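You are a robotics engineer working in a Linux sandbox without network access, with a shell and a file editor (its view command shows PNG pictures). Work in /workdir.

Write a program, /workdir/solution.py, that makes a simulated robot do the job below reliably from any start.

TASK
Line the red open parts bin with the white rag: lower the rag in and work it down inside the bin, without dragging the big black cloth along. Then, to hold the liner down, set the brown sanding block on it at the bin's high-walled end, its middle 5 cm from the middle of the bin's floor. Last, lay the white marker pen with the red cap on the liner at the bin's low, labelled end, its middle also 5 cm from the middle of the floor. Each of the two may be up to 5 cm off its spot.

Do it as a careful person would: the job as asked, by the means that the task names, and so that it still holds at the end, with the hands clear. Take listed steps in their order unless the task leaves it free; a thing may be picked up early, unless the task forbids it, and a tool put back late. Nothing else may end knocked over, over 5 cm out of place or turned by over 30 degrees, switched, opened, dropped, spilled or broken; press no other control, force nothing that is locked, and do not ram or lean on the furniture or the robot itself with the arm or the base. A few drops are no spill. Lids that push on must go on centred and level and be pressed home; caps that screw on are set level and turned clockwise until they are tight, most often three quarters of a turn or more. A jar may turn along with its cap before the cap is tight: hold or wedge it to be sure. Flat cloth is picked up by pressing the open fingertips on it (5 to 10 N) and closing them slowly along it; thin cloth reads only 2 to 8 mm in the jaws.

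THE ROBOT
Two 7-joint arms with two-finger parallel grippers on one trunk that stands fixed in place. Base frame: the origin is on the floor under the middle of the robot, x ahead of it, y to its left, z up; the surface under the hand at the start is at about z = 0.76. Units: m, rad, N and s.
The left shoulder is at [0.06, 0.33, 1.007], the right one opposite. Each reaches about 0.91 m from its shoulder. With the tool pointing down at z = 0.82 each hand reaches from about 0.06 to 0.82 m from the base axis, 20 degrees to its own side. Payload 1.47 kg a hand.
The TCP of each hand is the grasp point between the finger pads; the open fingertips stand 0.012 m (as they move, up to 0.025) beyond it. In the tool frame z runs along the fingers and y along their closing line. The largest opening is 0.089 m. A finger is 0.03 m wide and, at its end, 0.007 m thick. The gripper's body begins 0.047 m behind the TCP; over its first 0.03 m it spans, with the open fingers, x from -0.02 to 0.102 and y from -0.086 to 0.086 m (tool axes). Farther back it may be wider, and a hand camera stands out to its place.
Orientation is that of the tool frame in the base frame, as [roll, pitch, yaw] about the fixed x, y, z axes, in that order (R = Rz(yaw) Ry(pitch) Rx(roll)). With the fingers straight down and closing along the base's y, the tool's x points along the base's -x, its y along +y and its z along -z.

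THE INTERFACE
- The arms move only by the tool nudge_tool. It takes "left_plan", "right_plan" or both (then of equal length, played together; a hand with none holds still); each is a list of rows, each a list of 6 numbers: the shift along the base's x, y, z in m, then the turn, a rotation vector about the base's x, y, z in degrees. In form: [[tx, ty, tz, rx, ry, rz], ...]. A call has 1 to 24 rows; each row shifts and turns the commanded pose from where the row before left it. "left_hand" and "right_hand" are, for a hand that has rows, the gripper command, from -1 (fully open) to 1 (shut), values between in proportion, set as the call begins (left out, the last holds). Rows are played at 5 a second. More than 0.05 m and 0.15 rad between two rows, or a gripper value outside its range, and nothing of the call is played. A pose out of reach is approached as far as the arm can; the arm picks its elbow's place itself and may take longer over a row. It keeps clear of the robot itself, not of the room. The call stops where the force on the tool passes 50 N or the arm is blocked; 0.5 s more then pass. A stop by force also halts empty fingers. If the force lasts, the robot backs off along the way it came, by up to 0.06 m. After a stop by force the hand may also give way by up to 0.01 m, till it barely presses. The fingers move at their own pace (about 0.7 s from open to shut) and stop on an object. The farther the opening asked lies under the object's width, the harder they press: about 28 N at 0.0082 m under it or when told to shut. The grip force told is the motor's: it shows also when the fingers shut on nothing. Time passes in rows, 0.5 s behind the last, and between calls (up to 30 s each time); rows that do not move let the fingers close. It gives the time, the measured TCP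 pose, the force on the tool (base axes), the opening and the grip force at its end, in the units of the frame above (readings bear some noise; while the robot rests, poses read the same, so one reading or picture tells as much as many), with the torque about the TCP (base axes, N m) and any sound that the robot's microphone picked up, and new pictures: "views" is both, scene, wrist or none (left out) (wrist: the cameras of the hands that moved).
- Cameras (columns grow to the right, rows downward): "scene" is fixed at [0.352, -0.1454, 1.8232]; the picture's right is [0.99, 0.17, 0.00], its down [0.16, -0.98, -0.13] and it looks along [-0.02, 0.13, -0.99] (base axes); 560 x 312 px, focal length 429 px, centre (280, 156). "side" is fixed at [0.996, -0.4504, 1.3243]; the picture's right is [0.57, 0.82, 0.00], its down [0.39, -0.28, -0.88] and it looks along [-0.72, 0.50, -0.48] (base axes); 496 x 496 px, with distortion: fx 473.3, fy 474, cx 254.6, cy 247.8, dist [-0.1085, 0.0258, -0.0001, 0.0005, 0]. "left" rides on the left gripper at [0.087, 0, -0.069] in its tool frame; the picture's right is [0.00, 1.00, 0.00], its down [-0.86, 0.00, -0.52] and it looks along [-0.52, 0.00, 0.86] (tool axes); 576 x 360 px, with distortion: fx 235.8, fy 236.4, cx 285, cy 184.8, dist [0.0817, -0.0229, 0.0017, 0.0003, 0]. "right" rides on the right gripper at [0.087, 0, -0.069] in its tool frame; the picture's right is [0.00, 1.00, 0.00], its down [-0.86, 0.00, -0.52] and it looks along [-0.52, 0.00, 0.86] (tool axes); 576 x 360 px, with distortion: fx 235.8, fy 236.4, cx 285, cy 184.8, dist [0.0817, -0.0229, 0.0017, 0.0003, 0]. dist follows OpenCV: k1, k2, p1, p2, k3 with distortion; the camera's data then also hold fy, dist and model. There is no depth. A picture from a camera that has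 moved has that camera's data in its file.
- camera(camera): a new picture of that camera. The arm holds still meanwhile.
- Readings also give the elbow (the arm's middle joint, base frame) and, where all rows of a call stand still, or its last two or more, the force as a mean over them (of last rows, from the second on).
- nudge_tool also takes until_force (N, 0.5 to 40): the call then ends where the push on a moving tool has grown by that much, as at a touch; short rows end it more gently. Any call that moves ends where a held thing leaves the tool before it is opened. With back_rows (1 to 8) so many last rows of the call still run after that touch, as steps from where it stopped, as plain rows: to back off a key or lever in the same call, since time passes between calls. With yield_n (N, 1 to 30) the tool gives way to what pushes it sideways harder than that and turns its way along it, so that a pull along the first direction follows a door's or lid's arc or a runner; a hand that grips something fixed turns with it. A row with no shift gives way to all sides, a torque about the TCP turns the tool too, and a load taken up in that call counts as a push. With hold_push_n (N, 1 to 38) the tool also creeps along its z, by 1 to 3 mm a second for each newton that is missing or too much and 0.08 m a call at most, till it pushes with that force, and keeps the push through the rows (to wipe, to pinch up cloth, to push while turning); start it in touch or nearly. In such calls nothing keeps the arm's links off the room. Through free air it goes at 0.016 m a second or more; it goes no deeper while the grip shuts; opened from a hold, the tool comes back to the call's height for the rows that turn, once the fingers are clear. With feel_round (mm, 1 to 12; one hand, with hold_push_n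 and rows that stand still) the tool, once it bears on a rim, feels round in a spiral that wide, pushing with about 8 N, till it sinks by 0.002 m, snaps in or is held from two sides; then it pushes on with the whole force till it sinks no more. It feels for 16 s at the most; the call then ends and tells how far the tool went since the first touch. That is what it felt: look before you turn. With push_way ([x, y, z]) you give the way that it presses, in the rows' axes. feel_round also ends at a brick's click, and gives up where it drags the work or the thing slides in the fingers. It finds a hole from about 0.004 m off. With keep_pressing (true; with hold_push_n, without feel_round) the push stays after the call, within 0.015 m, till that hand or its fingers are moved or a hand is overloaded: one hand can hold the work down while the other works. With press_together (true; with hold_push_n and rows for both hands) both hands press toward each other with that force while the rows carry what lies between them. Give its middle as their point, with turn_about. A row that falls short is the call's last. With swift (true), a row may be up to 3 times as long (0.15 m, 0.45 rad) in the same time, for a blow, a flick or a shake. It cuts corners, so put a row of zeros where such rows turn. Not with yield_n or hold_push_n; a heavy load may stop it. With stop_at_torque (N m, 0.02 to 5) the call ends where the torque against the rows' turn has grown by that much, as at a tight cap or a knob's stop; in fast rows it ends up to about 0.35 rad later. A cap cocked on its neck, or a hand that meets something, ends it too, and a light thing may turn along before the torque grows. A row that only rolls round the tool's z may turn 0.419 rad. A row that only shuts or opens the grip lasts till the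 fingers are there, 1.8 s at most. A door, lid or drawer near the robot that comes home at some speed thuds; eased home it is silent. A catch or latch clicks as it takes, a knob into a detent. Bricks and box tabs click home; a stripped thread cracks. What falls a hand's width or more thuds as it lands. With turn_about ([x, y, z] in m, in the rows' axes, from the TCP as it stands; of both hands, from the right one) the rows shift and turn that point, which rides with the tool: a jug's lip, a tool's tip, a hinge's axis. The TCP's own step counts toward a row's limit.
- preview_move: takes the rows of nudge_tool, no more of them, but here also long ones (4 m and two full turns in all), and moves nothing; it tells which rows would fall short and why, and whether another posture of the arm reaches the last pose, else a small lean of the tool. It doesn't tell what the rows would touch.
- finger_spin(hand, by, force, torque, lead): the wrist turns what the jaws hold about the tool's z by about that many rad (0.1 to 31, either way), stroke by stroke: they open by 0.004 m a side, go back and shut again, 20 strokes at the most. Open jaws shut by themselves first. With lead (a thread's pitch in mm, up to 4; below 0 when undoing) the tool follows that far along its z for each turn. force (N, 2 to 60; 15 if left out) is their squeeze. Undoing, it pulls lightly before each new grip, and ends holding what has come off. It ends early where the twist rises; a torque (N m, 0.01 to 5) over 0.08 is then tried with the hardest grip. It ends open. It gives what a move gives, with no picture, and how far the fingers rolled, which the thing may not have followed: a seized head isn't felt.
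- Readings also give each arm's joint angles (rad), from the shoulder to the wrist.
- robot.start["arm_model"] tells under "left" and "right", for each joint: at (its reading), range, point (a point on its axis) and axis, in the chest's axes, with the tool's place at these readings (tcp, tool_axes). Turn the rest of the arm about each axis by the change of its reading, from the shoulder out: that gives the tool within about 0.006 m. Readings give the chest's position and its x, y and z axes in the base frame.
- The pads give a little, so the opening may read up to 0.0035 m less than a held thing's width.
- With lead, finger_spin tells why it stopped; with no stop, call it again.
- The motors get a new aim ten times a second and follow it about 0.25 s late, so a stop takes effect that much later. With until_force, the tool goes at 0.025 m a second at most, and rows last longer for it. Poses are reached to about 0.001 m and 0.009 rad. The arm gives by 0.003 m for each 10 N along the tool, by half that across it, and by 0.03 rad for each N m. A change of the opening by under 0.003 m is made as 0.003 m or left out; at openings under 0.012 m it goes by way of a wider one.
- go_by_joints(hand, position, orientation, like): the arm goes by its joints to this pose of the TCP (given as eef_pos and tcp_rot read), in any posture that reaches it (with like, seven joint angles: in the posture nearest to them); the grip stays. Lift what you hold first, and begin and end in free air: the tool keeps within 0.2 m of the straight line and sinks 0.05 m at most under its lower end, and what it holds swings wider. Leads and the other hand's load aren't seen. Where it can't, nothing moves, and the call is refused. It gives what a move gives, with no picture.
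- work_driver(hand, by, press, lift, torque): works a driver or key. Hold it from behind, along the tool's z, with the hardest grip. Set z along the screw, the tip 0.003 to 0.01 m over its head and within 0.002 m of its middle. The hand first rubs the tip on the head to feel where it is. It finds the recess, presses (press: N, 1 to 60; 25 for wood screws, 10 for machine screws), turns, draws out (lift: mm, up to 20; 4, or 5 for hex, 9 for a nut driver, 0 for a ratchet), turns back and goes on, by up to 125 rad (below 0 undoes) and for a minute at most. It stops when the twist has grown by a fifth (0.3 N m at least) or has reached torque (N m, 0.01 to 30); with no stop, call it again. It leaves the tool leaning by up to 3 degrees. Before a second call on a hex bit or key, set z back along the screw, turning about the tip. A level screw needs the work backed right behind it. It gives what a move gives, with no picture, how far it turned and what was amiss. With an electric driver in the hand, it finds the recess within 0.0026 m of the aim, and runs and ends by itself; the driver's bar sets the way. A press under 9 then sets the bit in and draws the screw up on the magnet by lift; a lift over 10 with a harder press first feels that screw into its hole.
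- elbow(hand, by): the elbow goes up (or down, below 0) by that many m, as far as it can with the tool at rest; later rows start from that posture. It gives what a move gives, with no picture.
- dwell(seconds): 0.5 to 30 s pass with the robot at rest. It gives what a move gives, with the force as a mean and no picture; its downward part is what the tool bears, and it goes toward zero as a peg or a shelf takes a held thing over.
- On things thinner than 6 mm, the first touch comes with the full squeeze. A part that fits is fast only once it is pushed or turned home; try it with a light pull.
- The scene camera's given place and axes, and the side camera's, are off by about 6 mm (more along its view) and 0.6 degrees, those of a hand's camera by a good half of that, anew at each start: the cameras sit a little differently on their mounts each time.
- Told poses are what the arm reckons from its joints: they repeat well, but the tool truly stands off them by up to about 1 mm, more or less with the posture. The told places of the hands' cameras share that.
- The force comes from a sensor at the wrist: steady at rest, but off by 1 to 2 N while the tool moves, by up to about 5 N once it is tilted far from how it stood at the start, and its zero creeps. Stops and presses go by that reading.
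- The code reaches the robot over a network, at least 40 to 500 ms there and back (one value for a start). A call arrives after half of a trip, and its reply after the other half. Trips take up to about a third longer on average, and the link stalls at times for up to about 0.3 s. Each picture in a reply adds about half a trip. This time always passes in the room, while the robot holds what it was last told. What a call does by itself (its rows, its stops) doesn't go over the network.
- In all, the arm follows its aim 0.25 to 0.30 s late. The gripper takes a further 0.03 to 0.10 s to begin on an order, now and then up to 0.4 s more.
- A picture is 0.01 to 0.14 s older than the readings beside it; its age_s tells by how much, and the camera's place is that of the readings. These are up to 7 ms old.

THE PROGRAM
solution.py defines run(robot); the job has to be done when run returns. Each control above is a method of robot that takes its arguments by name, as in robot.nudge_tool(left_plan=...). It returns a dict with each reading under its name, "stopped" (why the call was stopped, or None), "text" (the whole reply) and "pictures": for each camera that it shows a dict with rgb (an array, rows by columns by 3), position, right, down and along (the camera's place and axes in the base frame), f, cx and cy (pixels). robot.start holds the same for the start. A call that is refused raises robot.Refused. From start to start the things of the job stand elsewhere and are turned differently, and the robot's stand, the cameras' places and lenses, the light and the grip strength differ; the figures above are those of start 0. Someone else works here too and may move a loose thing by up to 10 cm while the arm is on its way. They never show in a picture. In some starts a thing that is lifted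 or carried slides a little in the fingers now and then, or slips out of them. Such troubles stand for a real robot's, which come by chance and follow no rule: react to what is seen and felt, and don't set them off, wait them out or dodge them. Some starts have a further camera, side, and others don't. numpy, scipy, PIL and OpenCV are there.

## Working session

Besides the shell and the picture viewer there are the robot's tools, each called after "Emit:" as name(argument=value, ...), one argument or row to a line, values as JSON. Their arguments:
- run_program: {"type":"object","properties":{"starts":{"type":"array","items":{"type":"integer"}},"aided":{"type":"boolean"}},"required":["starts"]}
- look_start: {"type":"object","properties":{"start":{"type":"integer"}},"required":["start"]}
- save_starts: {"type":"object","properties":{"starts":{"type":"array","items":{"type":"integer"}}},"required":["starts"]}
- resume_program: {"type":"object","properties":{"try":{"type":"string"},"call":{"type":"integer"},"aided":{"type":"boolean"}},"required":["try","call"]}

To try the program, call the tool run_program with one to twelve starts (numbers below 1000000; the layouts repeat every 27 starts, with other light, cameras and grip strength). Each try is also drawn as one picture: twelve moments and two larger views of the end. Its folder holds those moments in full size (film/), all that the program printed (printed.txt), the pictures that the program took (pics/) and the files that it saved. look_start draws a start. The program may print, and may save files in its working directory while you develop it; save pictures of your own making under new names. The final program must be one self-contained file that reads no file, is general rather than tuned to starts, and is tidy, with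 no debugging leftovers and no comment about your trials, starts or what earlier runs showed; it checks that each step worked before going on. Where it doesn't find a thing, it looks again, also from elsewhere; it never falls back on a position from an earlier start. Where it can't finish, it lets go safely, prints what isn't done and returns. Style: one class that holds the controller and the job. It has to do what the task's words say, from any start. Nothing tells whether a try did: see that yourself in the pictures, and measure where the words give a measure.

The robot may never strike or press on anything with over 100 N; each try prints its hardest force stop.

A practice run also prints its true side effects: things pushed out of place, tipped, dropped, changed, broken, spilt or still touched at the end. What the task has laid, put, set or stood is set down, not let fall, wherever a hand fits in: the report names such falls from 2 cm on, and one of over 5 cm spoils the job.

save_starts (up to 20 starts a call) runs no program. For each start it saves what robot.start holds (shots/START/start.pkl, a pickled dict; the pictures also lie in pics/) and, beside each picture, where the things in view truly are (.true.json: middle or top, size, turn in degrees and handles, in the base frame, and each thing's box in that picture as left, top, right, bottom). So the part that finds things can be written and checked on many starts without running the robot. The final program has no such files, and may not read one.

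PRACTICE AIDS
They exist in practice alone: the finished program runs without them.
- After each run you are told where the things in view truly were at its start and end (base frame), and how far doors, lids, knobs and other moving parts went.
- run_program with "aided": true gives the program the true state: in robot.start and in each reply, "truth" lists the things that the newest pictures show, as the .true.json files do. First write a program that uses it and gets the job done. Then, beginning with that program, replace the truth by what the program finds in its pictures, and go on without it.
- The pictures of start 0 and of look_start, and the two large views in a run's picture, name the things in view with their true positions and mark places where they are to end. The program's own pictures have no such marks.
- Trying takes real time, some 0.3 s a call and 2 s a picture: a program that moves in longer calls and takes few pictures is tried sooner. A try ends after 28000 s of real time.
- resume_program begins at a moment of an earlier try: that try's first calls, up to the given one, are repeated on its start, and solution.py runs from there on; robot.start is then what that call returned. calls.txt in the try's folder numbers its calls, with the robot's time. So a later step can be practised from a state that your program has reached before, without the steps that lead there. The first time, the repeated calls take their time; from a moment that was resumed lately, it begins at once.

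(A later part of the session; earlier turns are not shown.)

```bash
cd /workdir; sed -n 1,420p dev/prog.py
```

```text
"""Lines the red parts bin with the white rag and weighs the liner down with the block and the pen.

Poses are 4 x 4 matrices in the base frame, angles are in degrees. A thing's frame lies under its
middle; in the bin's frame x runs across the bin and y toward its high wall. A hand's heading is
the direction in which its camera stands out, and its lean raises that camera.
"""
import functools
import itertools

import cv2
import numpy as np
from scipy.spatial.transform import Rotation

TABLE = 0.76
FLOOR = TABLE + 0.007               # top of the liner in the bin
CLEAR = TABLE + 0.19                # TCP height at which the hand passes over everything
SAG = 0.03                          # allowance for a load that slides or tilts in the fingers
RIM, LOW_RIM = 0.125, 0.066
HALF_WIDTH, HALF_LENGTH = 0.075, 0.1175

SHOULDER = {"left": np.array([0.06, 0.33, 1.007]), "right": np.array([0.06, -0.33, 1.007])}
CAMERA = np.array([0.087, 0.0, -0.069])
FINGERS_DOWN = np.diag([1.0, -1.0, -1.0])
UP = np.array([0.0, 0.0, 1.0])
STILL = np.zeros(3)
OPEN, SPREAD, TOGETHER, SHUT = 0.0889, 0.03, 0.004, 0.0
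LEAN, WRIST_RANGE = 20.0, 168.0

PINCH_GAP, PINCH_DEPTH = 0.045, 0.045
FOLD = 0.002                        # a thinner pinch is a mere crease, from which the rag hangs askew
# The fingertips' way in the bin's frame. The hanging rag is drawn in over the low wall, along the
# floor to the high wall, and its corner is then brought back and down.
LAYING_PATH = [(0.02, -0.15, 0.41), (0.02, -0.15, 0.29), (0.02, -0.09, 0.22), (0.01, -0.02, 0.16),
               (-0.01, 0.08, 0.14), (-0.02, 0.11, 0.14), (-0.02, 0.075, 0.14), (-0.02, 0.05, 0.075)]


# ---------------------------------------------------------------- geometry

def wrap(angle):
    return (angle + 180.0) % 360.0 - 180.0


def direction(angle):
    return np.array([np.cos(np.radians(angle)), np.sin(np.radians(angle)), 0.0])


def bearing(vector):
    return np.degrees(np.arctan2(vector[1], vector[0]))


def frame(position=(0, 0, 0), yaw=0.0, lean=0.0, roll=0.0):
    pose = np.eye(4)
    pose[:3, :3] = Rotation.from_euler("ZXY", [yaw, roll, -lean], degrees=True).as_matrix()
    pose[:3, 3] = position
    return pose


def carried(pose, points):
    return np.asarray(points, float) @ pose[:3, :3].T + pose[:3, 3]


def at_height(pose, z):
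    return frame((z - pose[2, 3]) * UP) @ pose


def apart(a, b):
    """The level distance between two poses."""
    return np.linalg.norm(a[:2, 3] - b[:2, 3])


def in_work_area(points):
    """Whether the points lie ahead of the robot and within the reach of a hand."""
    distances = [np.linalg.norm((points - shoulder)[..., :2], axis=-1) for shoulder in SHOULDER.values()]
    return (points[..., 0] > 0.15) & (np.minimum(*distances) < 0.9)


def step_between(before, after):
    """The shift and the turn from one pose to another, as a row of a plan."""
    turn = Rotation.from_matrix(after[:3, :3] @ before[:3, :3].T).as_rotvec(True)
    return [float(value) for value in (*(after - before)[:3, 3], *turn)]


def box(low, high):
    return np.array(list(itertools.product(*zip(low, high))))


def strand(corners, spacing=0.007):
    """Points along the line through the corners."""
    corners = np.asarray(corners, float)
    return np.vstack([np.linspace(a, b, int(np.linalg.norm(b - a) / spacing) + 2)
                      for a, b in zip(corners, corners[1:])])


def clearance(points, obstacles):
    """The least distance of the points from the obstacles, below 0 inside one.

    An obstacle is an upright prism: (pose, low corner, high corner, top, radius added all round).
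    """
    least = np.inf
    for pose, low, high, top, radius in obstacles:
        local = (points - pose[:3, 3]) @ pose[:3, :3]
        over = np.maximum(low - local[:, :2], local[:, :2] - high)
        beside = np.hypot(*np.maximum(over, 0).T) + np.minimum(over.max(axis=1), 0) - radius
        over = np.array([beside, local[:, 2] - top])
        least = min(least, np.min(np.hypot(*np.maximum(over, 0)) + np.minimum(over.max(axis=0), 0)))
    return least


# ---------------------------------------------------------------- the hand

def finger_reach(gap):
    """How far the fingertips stand beyond the TCP at this opening."""
    return np.sqrt(0.055 ** 2 - (0.0355 - (OPEN - gap) / 2) ** 2) - 0.030


def finger_edge(gap):
    """One edge of a finger and its linkage in the tool frame, from the pad to the body."""
    tip, pad = finger_reach(gap), gap / 2
    crank = np.arcsin((0.0355 - (OPEN - gap) / 2) / 0.055) + np.radians(28)
    knuckle = (0.007, 0.035 + 0.056 * np.sin(crank), -0.091 + 0.056 * np.cos(crank))
    return np.array([(0.012, pad, tip - 0.046), (0.016, pad, tip), (0.016, pad + 0.007, tip),
                     (0.016, pad + 0.013, tip - 0.012), (0.012, pad + 0.017, tip - 0.046),
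                     knuckle, (0.007, 0.05, -0.09)])


def fingers(gap):
    """The two fingers as convex pieces in the tool frame."""
    edge = finger_edge(gap)[:-1]
    finger = np.vstack([edge, edge * (-1, 1, 1)])
    return [finger, finger * (1, -1, 1)]


@functools.lru_cache
def hand_points(gap):
    """Points on the outer edges of the gripper and its camera, in the tool frame."""
    body = [(0.02, 0.0, -0.047), (0.02, 0.05, -0.047), (0.027, 0.05, -0.09), (0.034, 0.04, -0.155)]
    camera = [(0.035, 0.013, -0.125), (0.078, 0.013, -0.079), (0.099, 0.013, -0.067),
              (0.112, 0.013, -0.087), (0.092, 0.013, -0.1)]
    housing = [(-0.03, 0.016, -0.083), (-0.056, 0.016, -0.083), (-0.056, 0.016, -0.12)]
    quarter = np.vstack([strand(finger_edge(gap)), strand(body)])
    half = np.vstack([quarter, quarter * (-1, 1, 1), strand(camera), strand(housing)])
    return np.vstack([half, half * (1, -1, 1)])


def hand_pose(point, heading, lean=0.0, roll=0.0, anchor=(0.0, 0.0, 0.0)):
    """The tool pose that has the anchor, a point in the tool frame, at the point."""
    pose = frame(point, heading, lean, roll)
    pose[:3, :3] = pose[:3, :3] @ FINGERS_DOWN
    return pose @ frame(-np.asarray(anchor))


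def tips_at(point, gap, heading, lean=0.0, roll=0.0):
    return hand_pose(point, heading, lean, roll, finger_reach(gap) * UP)


def hand_angles(pose):
    """Heading, lean and roll of a tool pose."""
    heading, roll, pitch = Rotation.from_matrix(pose[:3, :3] @ FINGERS_DOWN).as_euler("ZXY", True)
    return np.array([heading, -pitch, roll])


# ---------------------------------------------------------------- pictures

def ramp(values, low, high):
    return np.clip((values - low) / (high - low), 0.0, 1.0)


def square(size):
    return np.ones((size, size), np.uint8)


def project(view, points):
    local = (np.asarray(points, float) - view["position"]) @ view["axes"]
    return local[..., :2] / np.maximum(local[..., 2:], 0.01) * view["focal"] + view["centre"]


def paint(image, pixels):
    """Fills the convex hull of the pixels with ones."""
    cv2.fillConvexPoly(image, cv2.convexHull(np.round(pixels * 16).astype(np.int32)), 1, shift=4)


def silhouette(view, pieces, pose):
    mask = np.zeros(view["rgb"].shape[:2], np.uint8)
    for piece in pieces:
        paint(mask, project(view, carried(pose, piece)))
    return mask


def without(view, pieces, pose, margin=0):
    """The view in which the pieces, and that many pixels around them, count as not seen."""
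    hidden = cv2.dilate(silhouette(view, pieces, pose), square(2 * margin + 1))
    return {**view, "seen": view["seen"] * (1 - hidden)}


def make_view(picture, offset=0.0):
    """A picture without distortion, with maps of how much each pixel has of the job's colours."""
    focal = np.array([picture["f"], picture.get("fy", picture["f"])])
    centre = np.array([picture["cx"], picture["cy"]])
    lens = np.array([[focal[0], 0, centre[0]], [0, focal[1], centre[1]], [0, 0, 1]])
    distortion = np.array(picture.get("dist", np.zeros(5)), float)
    rgb = cv2.GaussianBlur(np.asarray(picture["rgb"], np.float32), (3, 3), 0.6)
    view = {"position": np.array(picture["position"]) - offset, "focal": focal, "centre": centre,
            "axes": np.array([picture["right"], picture["down"], picture["along"]]).T,
            "rgb": cv2.undistort(rgb, lens, distortion)}
    seen = cv2.undistort(np.ones(rgb.shape[:2], np.float32), lens, distortion) > 0.99
    r, g, b = cv2.split(view["rgb"])
    warm, yellow = (r - g) / (r + g + 20), (g - b) / (g + b + 20)
    view["seen"] = seen.astype(np.float32)
    view["red"] = ramp(warm - np.maximum(yellow, 0), 0.13, 0.25) * ramp(r - g, 15, 30)
    view["brown"] = ramp(yellow - 0.15 * warm, 0.05, 0.09)
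    view["cork"] = ramp(yellow - 0.6 * warm, 0.03, 0.06) * ramp(warm, 0.0, 0.04) * ramp(g, 40, 70)
    view["white"] = ramp(np.minimum(g, b), 110, 150) * (1 - ramp(np.abs(warm + yellow), 0.1, 0.18))
    view["blue"] = ramp(-warm - yellow, 0.18, 0.28)
    return view


def sample(view, image, points):
    """The image's values where the points, a list or a grid of them, appear."""
    pixels = project(view, points).astype(np.float32)
    grid = pixels if pixels.ndim == 3 else pixels[None]
    values = cv2.remap(image, grid[..., 0], grid[..., 1], cv2.INTER_LINEAR)
    return values if pixels.ndim == 3 else values[0]


def level_grid(middle, half, z, cell):
    """A square grid of points on the level z. Its columns run along x, its rows along y."""
    steps = np.arange(-half, half, cell)
    x, y = np.meshgrid(middle[0] + steps, middle[1] + steps)
    return np.dstack([x, y, np.full_like(x, z)])


def strongest(response):
    return np.unravel_index(np.argmax(response), response.shape)


# ---------------------------------------------------------------- the rigid things

def bin_faces():
    """The floor and the four walls, which lean out a little, each as its corners."""
    def corner(x, y, z):
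        inset = 0.004 * (1 - z / RIM)
        return x * (HALF_WIDTH - inset), y * (HALF_LENGTH - inset), z

    def wall(a, b, top):
        return np.array([corner(*end, z) for end in (a, b) for z in (0.0, top)])

    floor = np.array([corner(x, y, 0.0) for x in (-1, 1) for y in (-1, 1)])
    return [floor, wall((-1, -1), (-1, 1), RIM), wall((1, -1), (1, 1), RIM),
            wall((-1, 1), (1, 1), RIM), wall((-1, -1), (1, -1), LOW_RIM)]


def cork_block(*size):
    half = np.array(size) * (0.5, 0.5, 0)
    return {"name": "sanding block", "size": np.array(size),
            "shape": {"cork": [box(-half, size - half)]}}


def rod(start, end, radius=0.009):
    return np.array([(x, *(radius * direction(angle)[:2] + (0, radius)))
                     for x in (start, end) for angle in range(0, 360, 45)])


# "shape" holds the convex pieces that show in each colour, "hollow" the part that may show any.
# For the things that go into the bin, "spot" is their place along it, "hold" where the fingertips
# take them (ahead of the middle, above the underside), "jaws" the ways to come down on them
# (opening, sidestep), and "release" how far the fingers open to let go.
BIN = {"name": "red bin", "size": np.array([2 * HALF_WIDTH, 2 * HALF_LENGTH, RIM]),
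       "shape": {"red": bin_faces()},
       "hollow": np.vstack([box((-0.062, -0.104, 0.012), (0.062, 0.104, LOW_RIM - 0.012)),
                            box((-0.062, -0.06, 0.012), (0.062, 0.104, RIM - 0.012))])}
BLOCK = {**cork_block(0.11, 0.062, 0.03), "spot": 0.05, "hold": (0.022, 0.008), "release": 0.007,
         "jaws": [(0.086, 0), (0.076, 0), (0.07, 0), (0.086, 0.007), (0.086, -0.007)]}
STANDING_BLOCKS = [{**BLOCK, **cork_block(length, 0.03, height), "hold": (0.005, height - 0.018),
                    "jaws": [(0.06, 0), (0.044, 0)]}
                   for length, height in ((0.11, 0.062), (0.062, 0.11))]
PEN = {"name": "marker pen", "size": np.array([0.135, 0.017, 0.018]),
       "shape": {"red": [rod(0.0155, 0.0675, 0.0095), rod(-0.0675, -0.0595)],
                 "white": [rod(-0.0595, 0.0155)]},
       "spot": -0.05, "hold": (0.018, 0.0072), "release": 0.011,
       "jaws": [(0.05, 0), (0.036, 0), (0.027, 0), (0.036, 0.005), (0.036, -0.005)]}

# The finest steps (x, y, z, yaw) in fitting a thing that lies on a level or is in the fingers.
ON_LEVEL = np.array([(5, 0, 0, 0), (0, 5, 0, 0), (0, 0, 0, 3), (0, 3, 0, 3), (0, 3, 0, -3),
                     (5, 0, 0, 3), (5, 0, 0, -3)]) * (1e-4, 1e-4, 1e-4, 0.1)
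LENGTHWISE = ON_LEVEL[:1]


def solid(thing, pose):
    half = thing["size"][:2] / 2
    return pose, -half, half, thing["size"][2], 0.0


def footprint(thing):
    return strand(box(-thing["size"] / 2, thing["size"] / 2) * (1, 1, 0))


def bin_walls(pose):
    """The obstacles for a hand that works inside the bin."""
    x, y, post = HALF_WIDTH - 0.005, HALF_LENGTH - 0.0065, HALF_WIDTH - 0.014
    return [(pose, low, high, top, 0.0) for low, high, top in (
        ((x, -0.2), (0.2, 0.2), RIM), ((-0.2, -0.2), (-x, 0.2), RIM), ((-x, y), (x, 0.3), RIM),
        ((-x, -0.3), (x, -y), LOW_RIM), ((post, -0.2), (x, -y), RIM), ((-x, -0.2), (-post, -y), RIM))]


def sander(view, middle):
    """The obstacles of the air sander (pad, blue dome, motor), if it stands near the middle."""
    cell = 0.004
    ground = level_grid(middle, 0.25, TABLE + 0.025, cell)
    radius = np.linalg.norm(level_grid((0, 0), 20.5 * cell, 0.0, cell) + cell / 2 * (1 - UP), axis=2)
    dome = ((radius > 0.04) & (radius < 0.062)) * 1.0
    kernel = (dome - (radius > 0.064)) / dome.sum()
    response = cv2.filter2D(sample(view, view["blue"], ground), -1, kernel)
    if response.max() < 0.15:
        return []
    pose = at_height(frame(ground[strongest(response)]), TABLE)
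    return [(pose, (0, 0), (0, 0), top, radius)
            for top, radius in ((0.02, 0.075), (0.04, 0.062), (0.112, 0.04))]


def covered(view, colour, pieces, pose):
    """How many pixels in the outline of the pieces are seen to have the colour, and how many not."""
    outlines = [project(view, carried(pose, piece)) for piece in pieces]
    every = np.vstack(outlines)
    low = np.maximum(np.floor(every.min(axis=0)).astype(int), 0)
    high = np.minimum(np.ceil(every.max(axis=0)).astype(int) + 1, view["seen"].shape[::-1])
    if (high <= low).any():
        return np.zeros(2)
    mask = np.zeros((high - low)[::-1], np.uint8)
    for outline in outlines:
        paint(mask, outline - low)
    window = np.s_[low[1]:high[1], low[0]:high[0]]
    seen = view["seen"][window] * mask
    hits = np.sum(seen * view[colour][window])
    return np.array([hits, seen.sum() - hits])


def evidence(view, thing, pose):
    """For each colour of the thing, how many pixels speak for this pose and how many against."""
    counts = np.array([covered(view, *part, pose) for part in thing["shape"].items()])
    if "hollow" in thing:
        counts[0, 1] -= covered(view, "red", [thing["hollow"]], pose)[1]
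    return counts


def score(view, thing, pose):
    return evidence(view, thing, pose).sum(axis=0) @ (1, -1)


def settle(view, thing, pose, moves):
    """Moves the thing by ever smaller steps till it covers its colours best."""
    best = score(view, thing, pose)
    for size in (16, 8, 4, 2, 1):
        steps = [frame(step[:3], step[3]) for step in size * np.vstack([moves, -moves])]
        improved = True
        while improved:
            improved = False
            for step in steps:
                value = score(view, thing, pose @ step)
                if value > best:
                    best, pose, improved = value, pose @ step, True
    return pose


def likely_poses(view, thing, middle, half):
    """For each turn of the thing its likeliest pose around the middle, the best ones first."""
    cell, contrast = (0.008, 0.2) if thing is BIN else (0.003, 0.7)
    reach = int(np.linalg.norm(thing["size"][:2]) / 2 / cell) + 6
    ground = level_grid(middle, half, middle[2] + 0.75 * thing["size"][2], cell)
    plans = {colour: sample(view, view[colour] * view["seen"], ground) for colour in thing["shape"]}
    found = []
    for yaw in range(0, 180 if "cork" in plans else 360, 10):
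        response = in_work_area(ground) - 1.0
        for colour, plan in plans.items():
            inside = np.zeros((2 * reach + 1,) * 2, np.uint8)
            for piece in thing["shape"][colour]:
                paint(inside, carried(frame(yaw=yaw), piece)[:, :2] / cell + reach)
            ring = cv2.dilate(inside, square(9)) - cv2.dilate(inside, square(3))
            kernel = inside / inside.sum() - contrast * ring / ring.sum()
            response = response + cv2.filter2D(plan, -1, kernel, borderType=cv2.BORDER_CONSTANT)
        pose = frame((*ground[strongest(response)][:2], middle[2]), yaw)
        found.append((score(view, thing, pose) if thing is BIN else response.max(), pose))
    return [pose for _, pose in sorted(found, key=lambda item: -item[0])]


def surroundings(view, thing, pose):
    """For each colour of the thing, how many pixels around it have that colour, and how many not."""
    margin = box((-0.012, -0.012, 0), (0.012, 0.012, 0))
    counts = []
    for colour, pieces in thing["shape"].items():
        wider = [np.vstack([piece + shift for shift in margin]) for piece in pieces]
        counts.append(covered(view, colour, wider, pose) - covered(view, colour, pieces, pose))
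    return np.array(counts)


def match(view, thing, pose):
    """How the picture bears a pose out: the thing's share in sight, its colour on and around it."""
    sight = [sample(view, view["seen"], carried(pose, np.vstack(list(map(strand, pieces))))).mean()
             for pieces in thing["shape"].values()]
    on, around = ([hits / max(hits + misses, 1) for hits, misses in counts(view, thing, pose)]
                  for counts in (evidence, surroundings))
    return min(sight), min(on), min(around)


def locate(view, thing, middle, half, before=None):
    """The pose of the thing within half of the middle and on its level, or None.

    Given its pose before, it is taken to be still there unless another pose suits clearly better.
    """
    def merit(pose):
        spill = 0 if thing is BIN else surroundings(view, thing, pose)[:, 0].sum()
        return score(view, thing, pose) - 0.3 * spill

    poses = likely_poses(view, thing, middle, half)
    if before is not None:
        poses = [pose for pose in poses if pose[:3, 0] @ before[:3, 0] > 0.7]
    elif thing is BIN:
        poses = poses[:3] + [pose @ frame(yaw=180) for pose in poses[:3]]
    fits = [settle(view, thing, pose, ON_LEVEL) for pose in poses[:6 if thing is BIN else 3]]
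    pose = max(fits, key=merit)
    if before is not None:
```

```bash
cd /workdir; sed -n 420,830p dev/prog.py
```

```text
    if before is not None:
        starts = [before] + [before @ frame(0.012 * direction(angle)) for angle in (0, 90, 180, 270)]
        stayed = max((settle(view, thing, start, ON_LEVEL) for start in starts), key=merit)
        pose = stayed if merit(stayed) > 0.93 * merit(pose) else pose
    sight, on, around = match(view, thing, pose)
    seen = sight > (0.6 if before is None else 0.18) and on > (0.72 if thing is BIN else 0.6)
    return pose if seen and around < 0.35 and in_work_area(pose[:3, 3]) else None


def by_the_bin(view, pose, inside):
    """The view for seeking a thing outside the bin, off its label, or inside it.

    Inside, all lies in red shade, and only what is red and narrow can be the pen's cap.
    """
    if not inside:
        return without(view, BIN["shape"]["red"], pose)
    mask = silhouette(view, BIN["shape"]["red"], pose)
    size = int(0.014 * view["focal"][0] / np.linalg.norm(view["position"] - pose[:3, 3])) * 2 + 1
    disc = cv2.getStructuringElement(cv2.MORPH_ELLIPSE, (size, size))
    narrow = cv2.morphologyEx(np.maximum(view["red"], 1 - cv2.erode(mask, square(5))),
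                              cv2.MORPH_TOPHAT, disc)
    return {**view, "cork": view["brown"] * mask, "red": narrow,
            "white": (1 - np.maximum(view["red"], view["brown"])) * mask}


# ---------------------------------------------------------------- the rag

def grown(mask, size):
    return cv2.dilate(mask.astype(np.uint8), square(size)) > 0


def opened(mask, size):
    """The mask without its parts that are narrower than the size."""
    return cv2.morphologyEx(mask.astype(np.uint8), cv2.MORPH_OPEN, square(size)) > 0


def blobs(mask):
    count, labels = cv2.connectedComponents(mask.astype(np.uint8))
    return [labels == label for label in range(1, count)]


def cells_from(mask):
    """How many cells each cell lies outside the mask, below 0 inside it."""
    outside, inside = (cv2.distanceTransform(part.astype(np.uint8), cv2.DIST_L2, 5)
                       for part in (~mask, mask))
    return np.minimum(outside, sum(mask.shape)) - inside


def rag_likeness(patch, light, seen):
    """Above 0 for a patch that is wrinkled, but not striped, and has dark all round it."""
    outside, level = cells_from(patch), np.median(light[patch])
    ring, inner = (outside > 3) & (outside < 8) & seen, outside < -3
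    wrinkles = np.abs(light - cv2.blur(light, (5, 5)))[inner].mean() / level
    if not (ring.any() and 0.014 < wrinkles < 0.055 and 0.06 < light[inner].std() / level < 0.18):
        return 0.0
    return patch.sum() * min(wrinkles, 0.025) * max(0.54 - np.percentile(light[ring], 80) / level, 0)


def locate_rag(view, middle, half):
    """The rag on the table, or None.

    Gives its centre, whether all of it is in sight, its corners from the sharpest on, its points,
    and for each of those how deep it lies in the rag and how far from the black cloth, whose
    hidden edge is taken to run straight.
    """
    cell = 0.003
    ground = level_grid(middle, half, TABLE + 0.004, cell)
    r, g, b = cv2.split(sample(view, view["rgb"], ground))
    seen = sample(view, view["seen"], ground) > 0.99
    light = np.minimum(g, b) * seen
    found = []
    for share in (0.5, 0.62):
        pale = (light > max(share * np.percentile(light, 99.5), 100)) & (r < 1.25 * b)
        for core in blobs(opened(pale, 9)):
            patch = max(blobs(opened(grown(core, 25) & pale, 3)), key=np.sum)
            if 0.011 < patch.sum() * cell ** 2 < 0.055 and in_work_area(ground[patch].mean(axis=0)):
                found.append((rag_likeness(patch, light, seen), patch))
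    likeness, rag = max(found, key=lambda item: item[0], default=(0, None))
    if not likeness:
        return None
    points, outside = ground[rag], cells_from(rag) * cell
    hull = points[cv2.convexHull(points[:, :2].astype(np.float32), returnPoints=False)[:, 0]]
    corners = []
    for corner in sorted(hull, key=lambda end: np.sum(np.linalg.norm(points - end, axis=1) < 0.08)):
        if all(np.linalg.norm(corner - other) > 0.06 for other in corners):
            corners.append(corner)
    tint = cv2.blur((b - r) / (b + r + 1), (3, 3))
    black = (tint > np.median(tint[rag])) & seen & (light < 0.6 * np.median(light[rag]))
    black = opened(black & (outside > 0.008) & (outside < 0.04), 5).astype(np.uint8)
    if black.any():
        paint(black, np.argwhere(black)[:, ::-1])
    cut_off = grown(np.pad(~seen[1:-1, 1:-1], 1, constant_values=True), 5)
    return {"centre": points.mean(axis=0), "whole": not cut_off[rag].any(), "corners": corners,
            "points": points, "depth": -outside[rag], "bare": cells_from(black > 0)[rag] * cell}


def liner_in(view, pose):
    """Points on the bin's floor, whether the rag covers each, and points where it crosses the rim."""
    floor = level_grid((0, 0), 0.105, FLOOR - TABLE, 0.006).reshape(-1, 3) + (0.003, 0.003, 0)
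    floor = floor[np.abs(floor[:, 0]) < 0.062]
    floor = floor[sample(view, view["seen"], carried(pose, floor)) > 0.5]
    x, y = HALF_WIDTH - 0.003, HALF_LENGTH - 0.003
    rim = np.vstack([strand([(-x, -y, RIM), (-x, y, RIM), (x, y, RIM), (x, -y, RIM)], 0.004),
                     strand([(-0.055, -y, LOW_RIM), (0.055, -y, LOW_RIM)], 0.004)])
    red = sample(view, view["red"], carried(pose, floor))
    crossing = sample(view, cv2.erode(view["white"] * view["seen"], square(3)), carried(pose, rim))
    return floor, red < 0.5, rim[crossing > 0.3]


# ---------------------------------------------------------------- the controller and the job

class BinLiner:
    """Does the job, with one hand at a time. A step that can't be finished raises RuntimeError."""

    def __init__(self, robot):
        self.robot = robot
        self.state = robot.start
        self.hand = "left"
        self.camera_offsets = {}
        self.view = None
        self.poses = {}
        self.rag_centre = None
        self.stance = None
        self.hazards = []
        self.misfits = 0
        self.taken_at = None

    # -- readings

    def tool_of(self, hand):
        pose = frame(self.state[hand + "_eef_pos"])
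        pose[:3, :3] = Rotation.from_euler("xyz", self.state[hand + "_tcp_rot"]).as_matrix()
        return pose

    def arm(self, hand):
        """Convex pieces that enclose the links of an arm."""
        joints = [SHOULDER[hand] - 0.27 * UP, SHOULDER[hand], self.state[hand + "_elbow"],
                  *carried(self.tool_of(hand), [-0.25 * UP, -0.06 * UP])]
        cube = box([-0.075] * 3, [0.075] * 3)
        return [np.vstack([cube + a, cube + b]) for a, b in zip(joints, joints[1:])]

    @property
    def tool(self):
        return self.tool_of(self.hand)

    @property
    def gap(self):
        return self.state[self.hand + "_finger_gap"]

    @property
    def bin(self):
        return self.poses.get(BIN["name"])

    @property
    def travel_height(self):
        return CLEAR if self.taken_at is None else CLEAR + SAG

    def outward(self, point):
        """The heading from the shoulder to the point: the middle of the wrist's range there."""
        return bearing(point - SHOULDER[self.hand])

    def twist(self, tool):
        """How far the wrist is turned from the middle of its range in this pose."""
        return wrap(hand_angles(tool)[0] - self.outward(tool[:3, 3]))

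    # -- motion

    def play(self, poses, gap=None, **options):
        """Takes the tool through the poses while the fingers go to the gap.

        False if it was stopped or fell short.
        """
        if gap is not None:
            options[self.hand + "_hand"] = float(np.clip(1 - 2 * gap / OPEN, -1, 1))
        poses = [self.tool] + poses
        for first in range(0, len(poses) - 1, 24):
            part = poses[first:first + 25]
            options[self.hand + "_plan"] = [step_between(*pair) for pair in zip(part, part[1:])]
            self.state = self.robot.nudge_tool(**options)
            rest = np.abs(step_between(self.tool, part[-1]))
            if self.state["stopped"] or rest[:3].max() > 0.012 or rest[3:].max() > 5:
                return False
        return True

    def way(self, goals, step, turn):
        """Poses on the way through the goals. The wrist turns the way that keeps it in range."""
        point, angles, poses = self.tool[:3, 3], hand_angles(self.tool), []
        wrist = np.degrees(self.state[self.hand + "_joint angles"][6])
        expected = self.outward(point) + wrist * np.sign(SHOULDER[self.hand][1])
        angles[0] = expected + wrap(angles[0] - expected)
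        for goal in goals:
            end = hand_angles(goal)
            end[0] = self.outward(goal[:3, 3]) + self.twist(goal)
            count = 1 + int(max(np.linalg.norm(goal[:3, 3] - point) / step,
                                np.abs(end - angles).sum() / turn))
            for share in np.arange(1, count + 1) / count:
                poses.append(hand_pose(point + share * (goal[:3, 3] - point),
                                       *(angles + share * (end - angles))))
            point, angles = goal[:3, 3], end
        return poses

    def move(self, *goals, step=0.04, gap=None):
        return self.play(self.way(goals, step, 8.0) + [goals[-1]], gap)

    def creep(self, goal, force):
        """Goes slowly toward the goal. False if the tool met that force on the way."""
        return self.play(self.way([goal], 0.0075, 2.0), until_force=force)

    def grip(self, gap, **options):
        self.play([self.tool] * 2, gap, **options)

    def above(self, tool):
        """The pose over this one in which the hand clears everything on the table."""
        return self.within_reach(at_height(tool, max(tool[2, 3], self.travel_height)))

    def is_low(self, tool):
        return tool[2, 3] < self.travel_height - 0.012

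    def rise(self):
        return not self.is_low(self.tool) or self.move(self.above(self.tool), step=0.02)

    def route(self, goal):
        """Waypoints over everything on the table to the goal, each within the arm's reach."""
        start = [self.above(self.tool)] if self.is_low(self.tool) else []
        return [self.above(pose) for pose in self.way(start + [goal], 0.2, 40.0)[:-1]] + [goal]

    def travel(self, goal, gap=None, step=0.04):
        return self.rise() and self.move(*self.route(goal), step=step, gap=gap)

    def descend(self, tool, force, beyond=0.0, gap=None):
        """Comes down gently on the pose, or beyond it till a touch. Gives how far above it ends."""
        over = self.above(tool)
        if np.abs(self.tool - over).max() > 0.001 or gap is not None:
            if not self.travel(over, gap, 0.03):
                return np.inf
        self.creep(frame(-beyond * UP) @ tool, force)
        return self.tool[2, 3] - tool[2, 3]

    def reaches(self, goal):
        poses = [self.tool] + self.route(self.above(goal) if self.is_low(goal) else goal) + [goal]
        plan = {self.hand + "_plan": [step_between(*pair) for pair in zip(poses, poses[1:])]}
        return "fall short" not in self.robot.preview_move(**plan)["text"]

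    def within_reach(self, tool):
        """The pose, tilted outward about the fingertips as far as the arm's length demands."""
        tips = carried(tool, finger_reach(SHUT) * UP)
        hinge = np.cross(direction(self.outward(tips)), UP)
        for angle in range(0, 45, 2):
            tilt = np.eye(4)
            tilt[:3, :3] = Rotation.from_rotvec(angle * hinge, True).as_matrix()
            tilted = frame(tips) @ tilt @ frame(-tips) @ tool
            shoulder = carried(np.linalg.inv(tilted), SHOULDER[self.hand])
            if np.hypot(np.hypot(*shoulder[:2]) - 0.076, shoulder[2] + 0.247) < 0.625:
                break
        return tilted

    def best(self, options):
        """The best of the options (merit, tool pose, ...) that the arm reaches from above."""
        def cost(option):
            return 2e-4 * max(abs(self.twist(option[1])) - 120, 0) - option[0]

        failed = []
        for option in sorted(options, key=cost):
            angles = hand_angles(option[1])
            if abs(self.twist(option[1])) > WRIST_RANGE or any(
                    np.abs(wrap(angles - other)).max() < 9 for other in failed):
                continue
            if self.reaches(option[1]):
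                return option
            failed.append(angles)
        return None

    def release(self, by):
        self.taken_at = None
        self.grip(self.gap + by)
        self.rise()

    def park(self):
        """Moves the hand out of the way. What it still holds goes back where it was taken."""
        if self.taken_at is not None and self.gap > 0.0008:
            self.descend(self.taken_at, 3.5, 0.01)
            self.release(0.012)
        self.taken_at = None
        side = np.sign(SHOULDER[self.hand][1])
        self.travel(hand_pose((0.32, 0.52 * side, 1.12), 0.0, LEAN), OPEN)

    def change_hands(self):
        self.park()
        self.hand = "left" if self.hand == "right" else "right"

    def use_hand_for(self, point):
        """Changes hands if the other one is clearly nearer to the point or spares a stretch."""
        distances = {hand: np.linalg.norm(point - shoulder) for hand, shoulder in SHOULDER.items()}
        margin = 0.1 if distances[self.hand] < 0.72 else 0.02
        if distances[self.hand] > min(distances.values()) + margin:
            self.change_hands()
            if self.bin is not None and self.hand not in self.camera_offsets:
                self.calibrate()

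    # -- looking

    def look(self, camera=None):
        """A new view from a fixed camera or, if none is named, from the working hand."""
        picture = self.robot.camera(camera=camera or self.hand)["pictures"][camera or self.hand]
        if camera:
            self.view = without(make_view(picture), self.arm("left") + self.arm("right"), frame())
        else:
            offset = self.tool[:3, :3] @ self.camera_offsets.get(self.hand, np.zeros(3))
            self.view = without(make_view(picture, offset), fingers(self.gap), self.tool, 6)
        return self.view

    def look_at(self, point, distance, heading=None, leans=(LEAN, 35, 50)):
        """A view of the point from that far away, with the open fingers beside it."""
        anchor = CAMERA + distance * np.array([-np.sin(0.33), 0.0, np.cos(0.33)])
        ahead = self.outward(point)
        turn = self.twist(self.tool) if heading is None else wrap(heading - ahead)
        for lean, share in itertools.product(leans, (1, 0.6, 0)):
            pose = hand_pose(point, ahead + share * np.clip(turn, -135, 135), lean, anchor=anchor)
            if self.reaches(pose):
                self.travel(pose, OPEN)
                break
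        return self.look()

    def searching_views(self):
        """One view of the work place after another, each with the middle of what it shows."""
        middle = np.array([0.5, 0.0, TABLE])
        yield self.look(), middle
        for camera in ("scene", "side"):
            if camera in self.robot.start["pictures"]:
                yield self.look(camera), middle
        for x, y in ((0.4, 0.0), (0.7, 0.0), (0.7, -0.3), (0.35, -0.35), (0.35, 0.3), (0.25, 0.0)):
            point = np.array([x, y, TABLE])
            self.use_hand_for(point)
            yield self.look_at(point, 0.5), point

    def in_bin(self, point):
        x, y, _ = carried(np.linalg.inv(self.bin), point)
        return abs(x) < HALF_WIDTH and abs(y) < HALF_LENGTH

    def sight(self, thing, middle, half, inside):
        """Finds the block or the pen in the last view, inside the bin or outside, and notes it."""
        view = by_the_bin(self.view, self.bin, inside)
        middle = (*middle[:2], FLOOR if inside else TABLE)
        stances = [thing] + (STANDING_BLOCKS if thing is BLOCK else [])
        fits = [(stance, locate(view, stance, middle, half)) for stance in stances]
        fits = [(stance, pose) for stance, pose in fits
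                if pose is not None and (stance is thing or match(view, stance, pose)[2] < 0.12)]
        if not fits:
            return None
        stance, pose = max(fits, key=lambda fit: score(view, *fit) * (1.15 if fit[0] is thing else 1))
        self.poses[thing["name"]], self.stance = pose, stance
        return pose

    def sight_near(self, thing, pose):
        """Finds the thing near the pose. A cap that lies over the bin's red shows only in part."""
        inside = self.in_bin(pose[:3, 3])
        found = self.sight(thing, pose[:3, 3], 0.2, inside)
        if found is None and inside and thing is PEN:
            view = by_the_bin(self.view, self.bin, inside)
            pose = settle(view, PEN, at_height(pose, FLOOR), ON_LEVEL)
            if match(view, PEN, pose)[1] > 0.18:
                found = self.poses[PEN["name"]] = pose
                self.stance = PEN
        return found

    def bin_stayed(self):
        """Measures the bin anew in the last view. False if it isn't seen where it was."""
        before = self.bin
        pose = locate(self.view, BIN, before[:3, 3], 0.25, before)
        if pose is None:
            return False
        self.poses[BIN["name"]] = pose
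        return apart(pose, before) < 0.015 and pose[:3, 0] @ before[:3, 0] > 0.99

    def find_bin(self):
        """Finds the bin and measures its pose from straight above."""
        known = [self.bin] if self.bin is not None else []
        sought = (locate(view, BIN, middle, 0.5) for view, middle in self.searching_views())
        for guess in itertools.chain(known, sought):
            for _ in range(3):
                if guess is None:
                    break
                pose = locate(self.look_at(guess[:3, 3], 0.39), BIN, guess[:3, 3], 0.25, self.bin)
                if pose is not None and apart(pose, guess) < 0.03:
                    self.poses[BIN["name"]] = pose
                    return
                guess = pose
        raise RuntimeError("the red bin is nowhere to be seen")

    def calibrate(self):
        """Learns from two opposite views of the bin how far off the hand's camera sits."""
        point, sights = self.bin[:3, 3], []
        first = 90 if self.twist(self.tool) > 0 else -90
        for turn in (first, -first):
            view = self.look_at(point, 0.36, self.outward(point) + turn)
            sights.append((self.tool, locate(view, BIN, point, 0.25, self.bin)))
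        (tool, pose), (other_tool, other_pose) = sights
        self.camera_offsets[self.hand] = np.zeros(3)
        if pose is not None and other_pose is not None and apart(pose, other_pose) < 0.03:
            axes = frame(yaw=hand_angles(tool)[0]) - frame(yaw=hand_angles(other_tool)[0])
            error = np.linalg.lstsq(axes[:2, :2], (pose - other_pose)[:2, 3], rcond=None)[0]
            if np.linalg.norm(error) < 0.015:
                self.camera_offsets[self.hand] = hand_pose((0, 0, 0), 0, LEAN)[:2, :3].T @ error
        self.look()
        if not self.bin_stayed():
            self.find_bin()

    def find(self, thing):
        """Finds the block or the pen and measures its pose from straight above."""
        known = [self.poses[thing["name"]]] if thing["name"] in self.poses else []
        sought = (self.sight(thing, *region) for _, middle in self.searching_views()
```

```bash
cd /workdir; sed -n 830,1222p dev/prog.py
```

```text
        sought = (self.sight(thing, *region) for _, middle in self.searching_views()
                  for region in ((middle, 0.6, False), (self.bin[:3, 3], 0.15, True)))
        for guess in itertools.chain(known, sought):
            for _ in range(3):
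                if guess is None:
                    break
                self.use_hand_for(guess[:3, 3])
                self.look_at(guess[:3, 3], 0.35)
                if self.in_bin(guess[:3, 3]):
                    self.bin_stayed()
                pose = self.sight_near(thing, guess)
                if pose is not None and apart(pose, guess) < 0.04:
                    self.hazards = sander(self.view, pose[:3, 3]) or self.hazards
                    return pose
                guess = pose
        raise RuntimeError(f"the {thing['name']} is nowhere to be seen")

    def find_rag(self):
        """Finds the rag on the table and measures it from above."""
        known = [self.rag_centre] if self.rag_centre is not None else []
        sought = (locate_rag(view, middle, 0.6) for view, middle in self.searching_views())
        for guess in itertools.chain(known, (rag["centre"] for rag in sought if rag)):
            for distance, turn in ((0.42, 0), (0.42, 0), (0.5, 0), (0.42, 90), (0.42, -90)):
                self.use_hand_for(guess)
                view = self.look_at(guess, distance, self.outward(guess) + turn, (30, 45))
                rag = locate_rag(view, guess, 0.42)
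                if rag is None:
                    break
                if rag["whole"] and np.linalg.norm(rag["centre"] - guess) < 0.12:
                    self.rag_centre = rag["centre"]
                    return rag
                guess = rag["centre"]
        raise RuntimeError("the white rag is nowhere to be seen")

    def obstacles(self, point, but=None):
        """What a hand that works at the point has to keep clear of."""
        others = [solid(thing, self.poses[thing["name"]]) for thing in (BLOCK, PEN)
                  if thing["name"] in self.poses and not (but and but["name"] == thing["name"])]
        if self.in_bin(point):
            return others + bin_walls(self.bin)
        return others + [solid(BIN, self.bin)] + self.hazards

    # -- the rag

    def press(self, point, shift=STILL, force=3.0, on=None, turn=0.0, leans=(0, 10, LEAN)):
        """Presses the fingertips down at the point and draws them along by the shift and the turn.

        On a thing they stand spread along it or, close to a wall, rolled away from that.
        False if there is no room for the hand.
        """
        axis = bearing((self.bin if on is None else self.poses[on["name"]])[:3, 0])
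        if on is None:
            styles = itertools.product([TOGETHER], range(0, 360, 15), leans, [0])
        else:
            styles = [*itertools.product([SPREAD], (90, -90), (*leans, 30), [0]),
                      *itertools.product([TOGETHER], (0, 180), (0, LEAN), (25, -25, 35, -35))]
        obstacles, present, options = self.obstacles(point, on), hand_angles(self.tool)[0], []
        for gap, heading, lean, roll in styles:
            edge = (-0.016 * np.sign(lean), (gap / 2 + 0.007) * np.sign(roll), finger_reach(gap))
            tool = self.within_reach(hand_pose(point, axis + heading, lean, roll, edge))
            stroke = [frame(point + part * shift, part * turn) @ frame(-point) for part in (0, 0.5, 1)]
            room = min(clearance(carried(move @ tool, hand_points(gap)), obstacles) for move in stroke)
            if room > 0.002:
                effort = 1e-4 * (lean + 3 * abs(roll)) + 1e-5 * abs(wrap(axis + heading - present))
                options.append((min(room, 0.015) - effort, tool, gap, stroke[-1]))
        plan = self.best(options)
        if plan is None:
            return False
        _, tool, gap, stroke = plan
        if self.descend(tool, force, 0.015, gap) < 0.02 and (any(shift) or turn):
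            poses = [self.tool] * 2 + self.way([stroke @ self.tool], 0.006, 3.0)
            self.play(poses, hold_push_n=force, push_way=[0, 0, -1])
        self.rise()
        return True

    def slide_rag(self, rag, along, needed):
        """Slides the rag sideways off the black cloth, pressing where it lies on the bare bench."""
        points, across = rag["points"], np.cross(UP, along)
        across = across * np.sign(np.cov(points @ across, rag["bare"])[0, 1])
        usable = (rag["depth"] > 0.014) & (np.abs((points - rag["centre"]) @ along + 0.06) < 0.012)
        if usable.any():
            self.press(points[usable][np.argmax(rag["bare"][usable])], needed * across, 4.0)

    def holds_rag(self):
        return 0.0008 < self.gap < 0.014

    def pinches(self, rag):
        """The clear ways to pinch the rag by a corner: (merit, tool pose, side, point).

        The sharper the corner, the better. The camera stands at the side, 90 or -90, from the rag.
        """
        options = []
        for side in (90, -90):
            strain = max(abs(self.twist(self.laying_pose(place, side))) for place in LAYING_PATH)
            for (rank, corner), roll in itertools.product(enumerate(rag["corners"]), (0, 6, -6)):
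                axis = bearing(rag["centre"] - corner)
                point = corner + PINCH_DEPTH * direction(axis)
                tool = self.within_reach(tips_at(point, PINCH_GAP, axis + side, 0, roll))
                room = clearance(carried(tool, hand_points(PINCH_GAP)), self.obstacles(point))
                if room > 0.002:
                    effort = 0.1 * rank + 1e-3 * abs(roll) + 3e-4 * max(strain - 110, 0)
                    options.append((min(room, 0.008) - effort, tool, side, point))
        return options

    def lift_rag(self, choosy):
        """One try to lift the rag alone. Gives the side on which the camera stands, or None."""
        rag = self.find_rag()
        plan = self.best(self.pinches(rag))
        if plan is None:
            raise RuntimeError("there is no room to take hold of the rag")
        _, tool, side, point = plan
        bare = rag["bare"][np.argmin(np.linalg.norm(rag["points"] - point, axis=1))]
        if bare < 0.027 and choosy:
            self.slide_rag(rag, direction(bearing(rag["centre"] - point)), min(0.056 - bare, 0.08))
            return None
        if self.descend(tool, 4.0, 0.02, PINCH_GAP) > 0.012:
            return None
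        self.grip(PINCH_GAP, hold_push_n=5.0)
        self.grip(SHUT, hold_push_n=5.0)
        self.move(at_height(self.tool, self.tool[2, 3] + 0.015), step=0.005)
        firm = self.gap > FOLD or not choosy
        if firm and self.creep(at_height(self.tool, self.tool[2, 3] + 0.06), 2.5) and self.holds_rag():
            top = TABLE + LAYING_PATH[0][2] + finger_reach(SHUT)
            self.travel(self.above(at_height(tool, top)), step=0.02)
            if self.holds_rag():
                self.taken_at = tool
                return side
        elif self.holds_rag():
            self.creep(tool, 3.0)
        self.grip(PINCH_GAP)
        return None

    def laying_pose(self, place, side):
        heading = bearing(self.bin[:3, 1]) + side
        return self.within_reach(tips_at(carried(self.bin, place), SHUT, heading))

    def lay_rag(self, side):
        """Lays the hanging rag out in the bin, underside up."""
        for _ in range(3):
            self.travel(self.laying_pose(LAYING_PATH[0], side), step=0.03)
            self.look()
            if not self.holds_rag() or self.bin_stayed():
                break
        if self.holds_rag():
            self.move(*[self.laying_pose(place, side) for place in LAYING_PATH[1:-1]], step=0.015)
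        if self.holds_rag():
            self.creep(self.laying_pose(LAYING_PATH[-1], side), 5.0)
        self.rag_centre = at_height(self.tool, TABLE)[:3, 3]
        self.release(0.016)

    def work_rag_down(self):
        """Spreads the rag, tucks it in and presses it down. False if it isn't in the bin."""
        strokes, pressed = 0, False
        for _ in range(10):
            self.find_bin()
            floor, lined, crossing = liner_in(self.view, self.bin)
            if lined.mean() < 0.2:
                return False
            shift = 2.2 * (floor * ~lined[:, None]).mean(axis=0) * (1, 1, 0)
            if len(crossing) > 2:
                shift = -0.4 * crossing.mean(axis=0) * (1, 1, 0)
            elif strokes >= 2 or np.linalg.norm(shift) < 0.012:
                if pressed:
                    return True
                for thing in (PEN, BLOCK):
                    self.press(carried(self.bin, (0, thing["spot"], FLOOR - TABLE)))
                pressed = True
                continue
            shift = np.clip(shift, (-0.02, -0.06, 0), (0.02, 0.06, 0))
            start = floor[lined][np.argmin(np.linalg.norm(floor[lined] + shift / 2, axis=1))]
            self.press(carried(self.bin, start), self.bin[:3, :3] @ shift)
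            strokes, pressed = strokes + 1, False
        print("A part of the rag still hangs over the bin's rim.")
        return True

    def line_bin(self):
        for attempt in range(8):
            side = self.lift_rag(choosy=attempt % 4 < 3)
            if side is not None:
                self.lay_rag(side)
                if self.work_rag_down():
                    return
        raise RuntimeError("the rag won't come into the bin")

    # -- the block and the pen

    def holds(self, thing):
        return abs(self.gap - thing["size"][1]) < 0.008

    def in_fingers(self, thing, held):
        """The thing's pose in the tool frame as the last view shows it, starting from held."""
        pose = settle(self.view, thing, self.tool @ held, LENGTHWISE)
        return np.linalg.inv(self.tool) @ pose

    def grasps(self, thing, pose):
        """The clear ways to take the thing: (merit, tool pose, opening, pose in the tool, room)."""
        obstacles = self.obstacles(pose[:3, 3], thing)
        (ahead, height), options = thing["hold"], []
        for end, (gap, sidestep) in itertools.product((0, 180), thing["jaws"]):
            heading = bearing(pose[:3, 0]) + end
            point = pose[:3, 3] + ahead * direction(heading) + height * UP
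            centred = tips_at(point, thing["size"][1], heading, LEAN)
            tool = centred @ frame((0, sidestep, 0))
            room = clearance(carried(tool, hand_points(gap)), obstacles)
            if room > 0.001 and abs(self.twist(tool)) < WRIST_RANGE:
                merit = min(room, 0.012) + 0.2 * gap - 0.5 * abs(sidestep)
                options.append((merit, tool, gap, np.linalg.inv(centred) @ pose, room))
        return options

    def make_room(self, thing, pose):
        """Draws and turns the thing toward the nearest pose in which the fingers fit round it."""
        obstacles = self.obstacles(pose[:3, 3], thing)
        out_of_reach, moves = [option[1][:3, 0] for option in self.grasps(thing, pose)], []
        for distance, angle, turn in itertools.product(
                (0.006, 0.012, 0.02, 0.035, 0.055), range(0, 360, 30), range(-45, 46, 15)):
            goal = pose @ frame(distance * direction(angle), turn)
            if clearance(carried(goal, footprint(thing)), obstacles) > 0:
                rooms = [option[-1] for option in self.grasps(thing, goal)
                         if all(option[1][:3, 0] @ axis < 0.9 for axis in out_of_reach)]
                merit = min(max(rooms, default=0), 0.01) - 0.05 * distance - 4e-5 * abs(turn)
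                moves += [(merit, distance * direction(angle), turn)] if rooms else []
        for _, shift, turn in sorted(moves, key=lambda move: -move[0])[:12]:
            point = thing["size"][2] * UP
            if thing is PEN:
                # It rolls half as far as the fingertips go sideways, and has to stay under them.
                shift[1] = np.clip(2 * shift[1], -0.024, 0.024)
                point[1] = -shift[1] / 4
            if self.press(carried(pose, point), pose[:3, :3] @ shift, on=thing, turn=turn):
                return

    def take(self, thing, pose):
        """One try to take hold of the thing. Gives its pose in the tool frame, or None."""
        plan = self.best(self.grasps(thing, pose))
        if plan is None:
            self.make_room(thing, pose)
            return None
        self.travel(self.above(plan[1]), OPEN)
        self.look()
        self.sight_near(thing, pose)
        before, pose = pose, self.poses[thing["name"]]
        if apart(pose, before) > 0.015:
            return None
        same_end = [option for option in self.grasps(thing, pose)
                    if option[1][:3, 0] @ plan[1][:3, 0] > 0]
        _, tool, gap, held, _ = max(same_end, key=lambda option: option[0], default=plan)
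        if self.descend(tool, 4.0, gap=gap) > 0.008:
            return None
        self.grip(SHUT)
        if self.holds(thing):
            self.look()
            if np.linalg.norm((self.in_fingers(thing, held) - held)[:3, 3]) < 0.012:
                self.taken_at = tool
                return held
        self.grip(gap)
        return None

    def let_go(self, thing, held):
        self.poses[thing["name"]] = at_height(self.tool @ held, TABLE)
        self.release(thing["release"])

    def tip_over(self, pose, held):
        """Tilts the standing block past its tipping point, so that it comes to lie flat."""
        obstacles = self.obstacles(pose[:3, 3], BLOCK)
        tools = [pose @ frame(0.018 * UP, roll=roll) @ np.linalg.inv(held) for roll in (50, -50)]
        options = [(clearance(carried(tool, hand_points(OPEN)), obstacles), tool) for tool in tools]
        plan = self.best([option for option in options if option[0] > 0])
        if plan is None:
            away = 0.05 * direction(bearing(pose[:3, 3] - self.bin[:3, 3]))
            self.creep(frame(away + 0.002 * UP) @ self.tool, 5.0)
        elif self.move(frame(0.018 * UP) @ self.tool, plan[1], step=0.01):
            self.creep(frame(-0.02 * UP) @ plan[1], 3.5)
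            self.grip(OPEN)
            self.move(self.tool @ frame(-0.05 * UP), step=0.02)
        self.release(BLOCK["release"])

    def plan_setting(self, thing, held, inward):
        """The tool pose for setting the thing down by its spot, or that much nearer the middle.

        The gripper only fits between the walls when it stands about diagonally to them.
        """
        obstacles = self.obstacles(self.bin[:3, 3], thing)
        gripper = hand_points(self.gap + thing["release"])
        outline = footprint(thing)
        options = []
        for turn, slant, x, back in itertools.product(
                (0, 180), (38, 43, 48, 132, 137, 142), (-0.008, -0.004, 0, 0.004, 0.008),
                np.arange(inward, 0.031, 0.005)):
            y = thing["spot"] - back * np.sign(thing["spot"])
            pose = self.bin @ frame((x, y, FLOOR - TABLE), turn + slant)
            tool = pose @ np.linalg.inv(held)
            room = min(clearance(carried(tool, gripper), obstacles),
                       clearance(carried(pose, outline), obstacles) + 0.002)
            if room > 0:
                effort = 0.15 * np.hypot(x, back) + 1e-5 * abs(self.twist(tool) - self.twist(self.tool))
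                options.append((min(room, 0.01) - effort, tool))
        plan = self.best(options)
        if plan is None:
            raise RuntimeError(f"there is no room in the bin for the {thing['name']}")
        return plan[1]

    def aim(self, thing, held, inward):
        """Brings the thing over its spot and measures the bin past it. Gives held as now seen."""
        for looks in range(3):
            over = self.above(self.plan_setting(thing, held, inward))
            self.travel(self.above(frame(0.04 * looks * UP) @ over), step=0.03)
            if not self.holds(thing):
                break
            self.look()
            held = self.in_fingers(thing, held)
            self.view = without(self.view, sum(thing["shape"].values(), []), self.tool @ held, 6)
            if self.bin_stayed():
                break
        return held

    def set_down(self, thing, held):
        """Sets the held thing down by its spot. False if it fell, or was stopped and taken back."""
        for inward, leeway in ((-0.005, 0.02), (0.015, 0.028), (0.025, 0.036)):
            held, height = self.aim(thing, held, inward), np.inf
            if self.holds(thing):
                height = self.descend(self.plan_setting(thing, held, inward), 3.5, 0.015)
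            if height < leeway or not self.holds(thing):
                self.let_go(thing, held)
                return height < leeway
        self.misfits += 1
        if self.misfits > 2:
            raise RuntimeError(f"the {thing['name']} doesn't go down into the bin")
        self.descend(self.taken_at, 3.5, 0.01)
        self.let_go(thing, held)
        self.find_bin()
        return False

    def set_aside(self, thing, held, place):
        """Sets the held thing down on the table at the place. False if the hand can't get there."""
        obstacles = self.obstacles(place[:3, 3], thing)
        gripper = hand_points(self.gap + thing["release"])
        tools = [place @ frame(yaw=turn) @ np.linalg.inv(held) for turn in (0, 180)]
        options = [(clearance(carried(tool, gripper), obstacles), tool) for tool in tools]
        plan = self.best([option for option in options if option[0] > 0])
        if plan is None:
            return False
        self.descend(plan[1], 3.5, 0.015)
        self.let_go(thing, held)
        return True

    def put_in(self, thing):
        """Brings the thing to its spot. If it falls into the bin, it is taken out to begin anew."""
        name, is_set, place = thing["name"], False, None
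        for tries in range(20):
            pose = self.find(thing)
            off = apart(pose, self.bin @ frame((0, thing["spot"], 0)))
            if off < 0.042 and is_set:
                print(f"The {name} is set down {100 * off:.1f} cm from its spot.")
                return
            if off < 0.042 and tries >= 16:
                print(f"The {name} fell onto its spot and could not be set down anew.")
                return
            stance, inside = self.stance, self.in_bin(pose[:3, 3])
            place, is_set = place if inside else pose, False
            held = self.take(stance, pose)
            if held is None:
                continue
            if stance is not thing and not inside:
                self.tip_over(pose, held)
            elif not (self.rise() and self.holds(stance)):
                self.let_go(stance, held)
            elif not (inside and place is not None and self.set_aside(stance, held, place)):
                is_set = self.set_down(stance, held)
            elif thing is BLOCK:
                self.work_rag_down()
        raise RuntimeError(f"the {name} won't come onto its spot")

    # -- the job

    def prepare(self):
        self.change_hands()
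        self.find_bin()
        self.calibrate()

    def run(self):
        steps = [("finding the bin", self.prepare), ("lining the bin", self.line_bin),
                 ("setting the block on the liner", lambda: self.put_in(BLOCK)),
                 ("laying the pen on the liner", lambda: self.put_in(PEN))]
        try:
            while steps:
                steps[0][1]()
                steps.pop(0)
        except (RuntimeError, self.robot.Refused) as trouble:
            print(f"Stopped, as {trouble}. Not done: {', '.join(name for name, _ in steps)}.")
        self.park()


def run(robot):
    BinLiner(robot).run()
```

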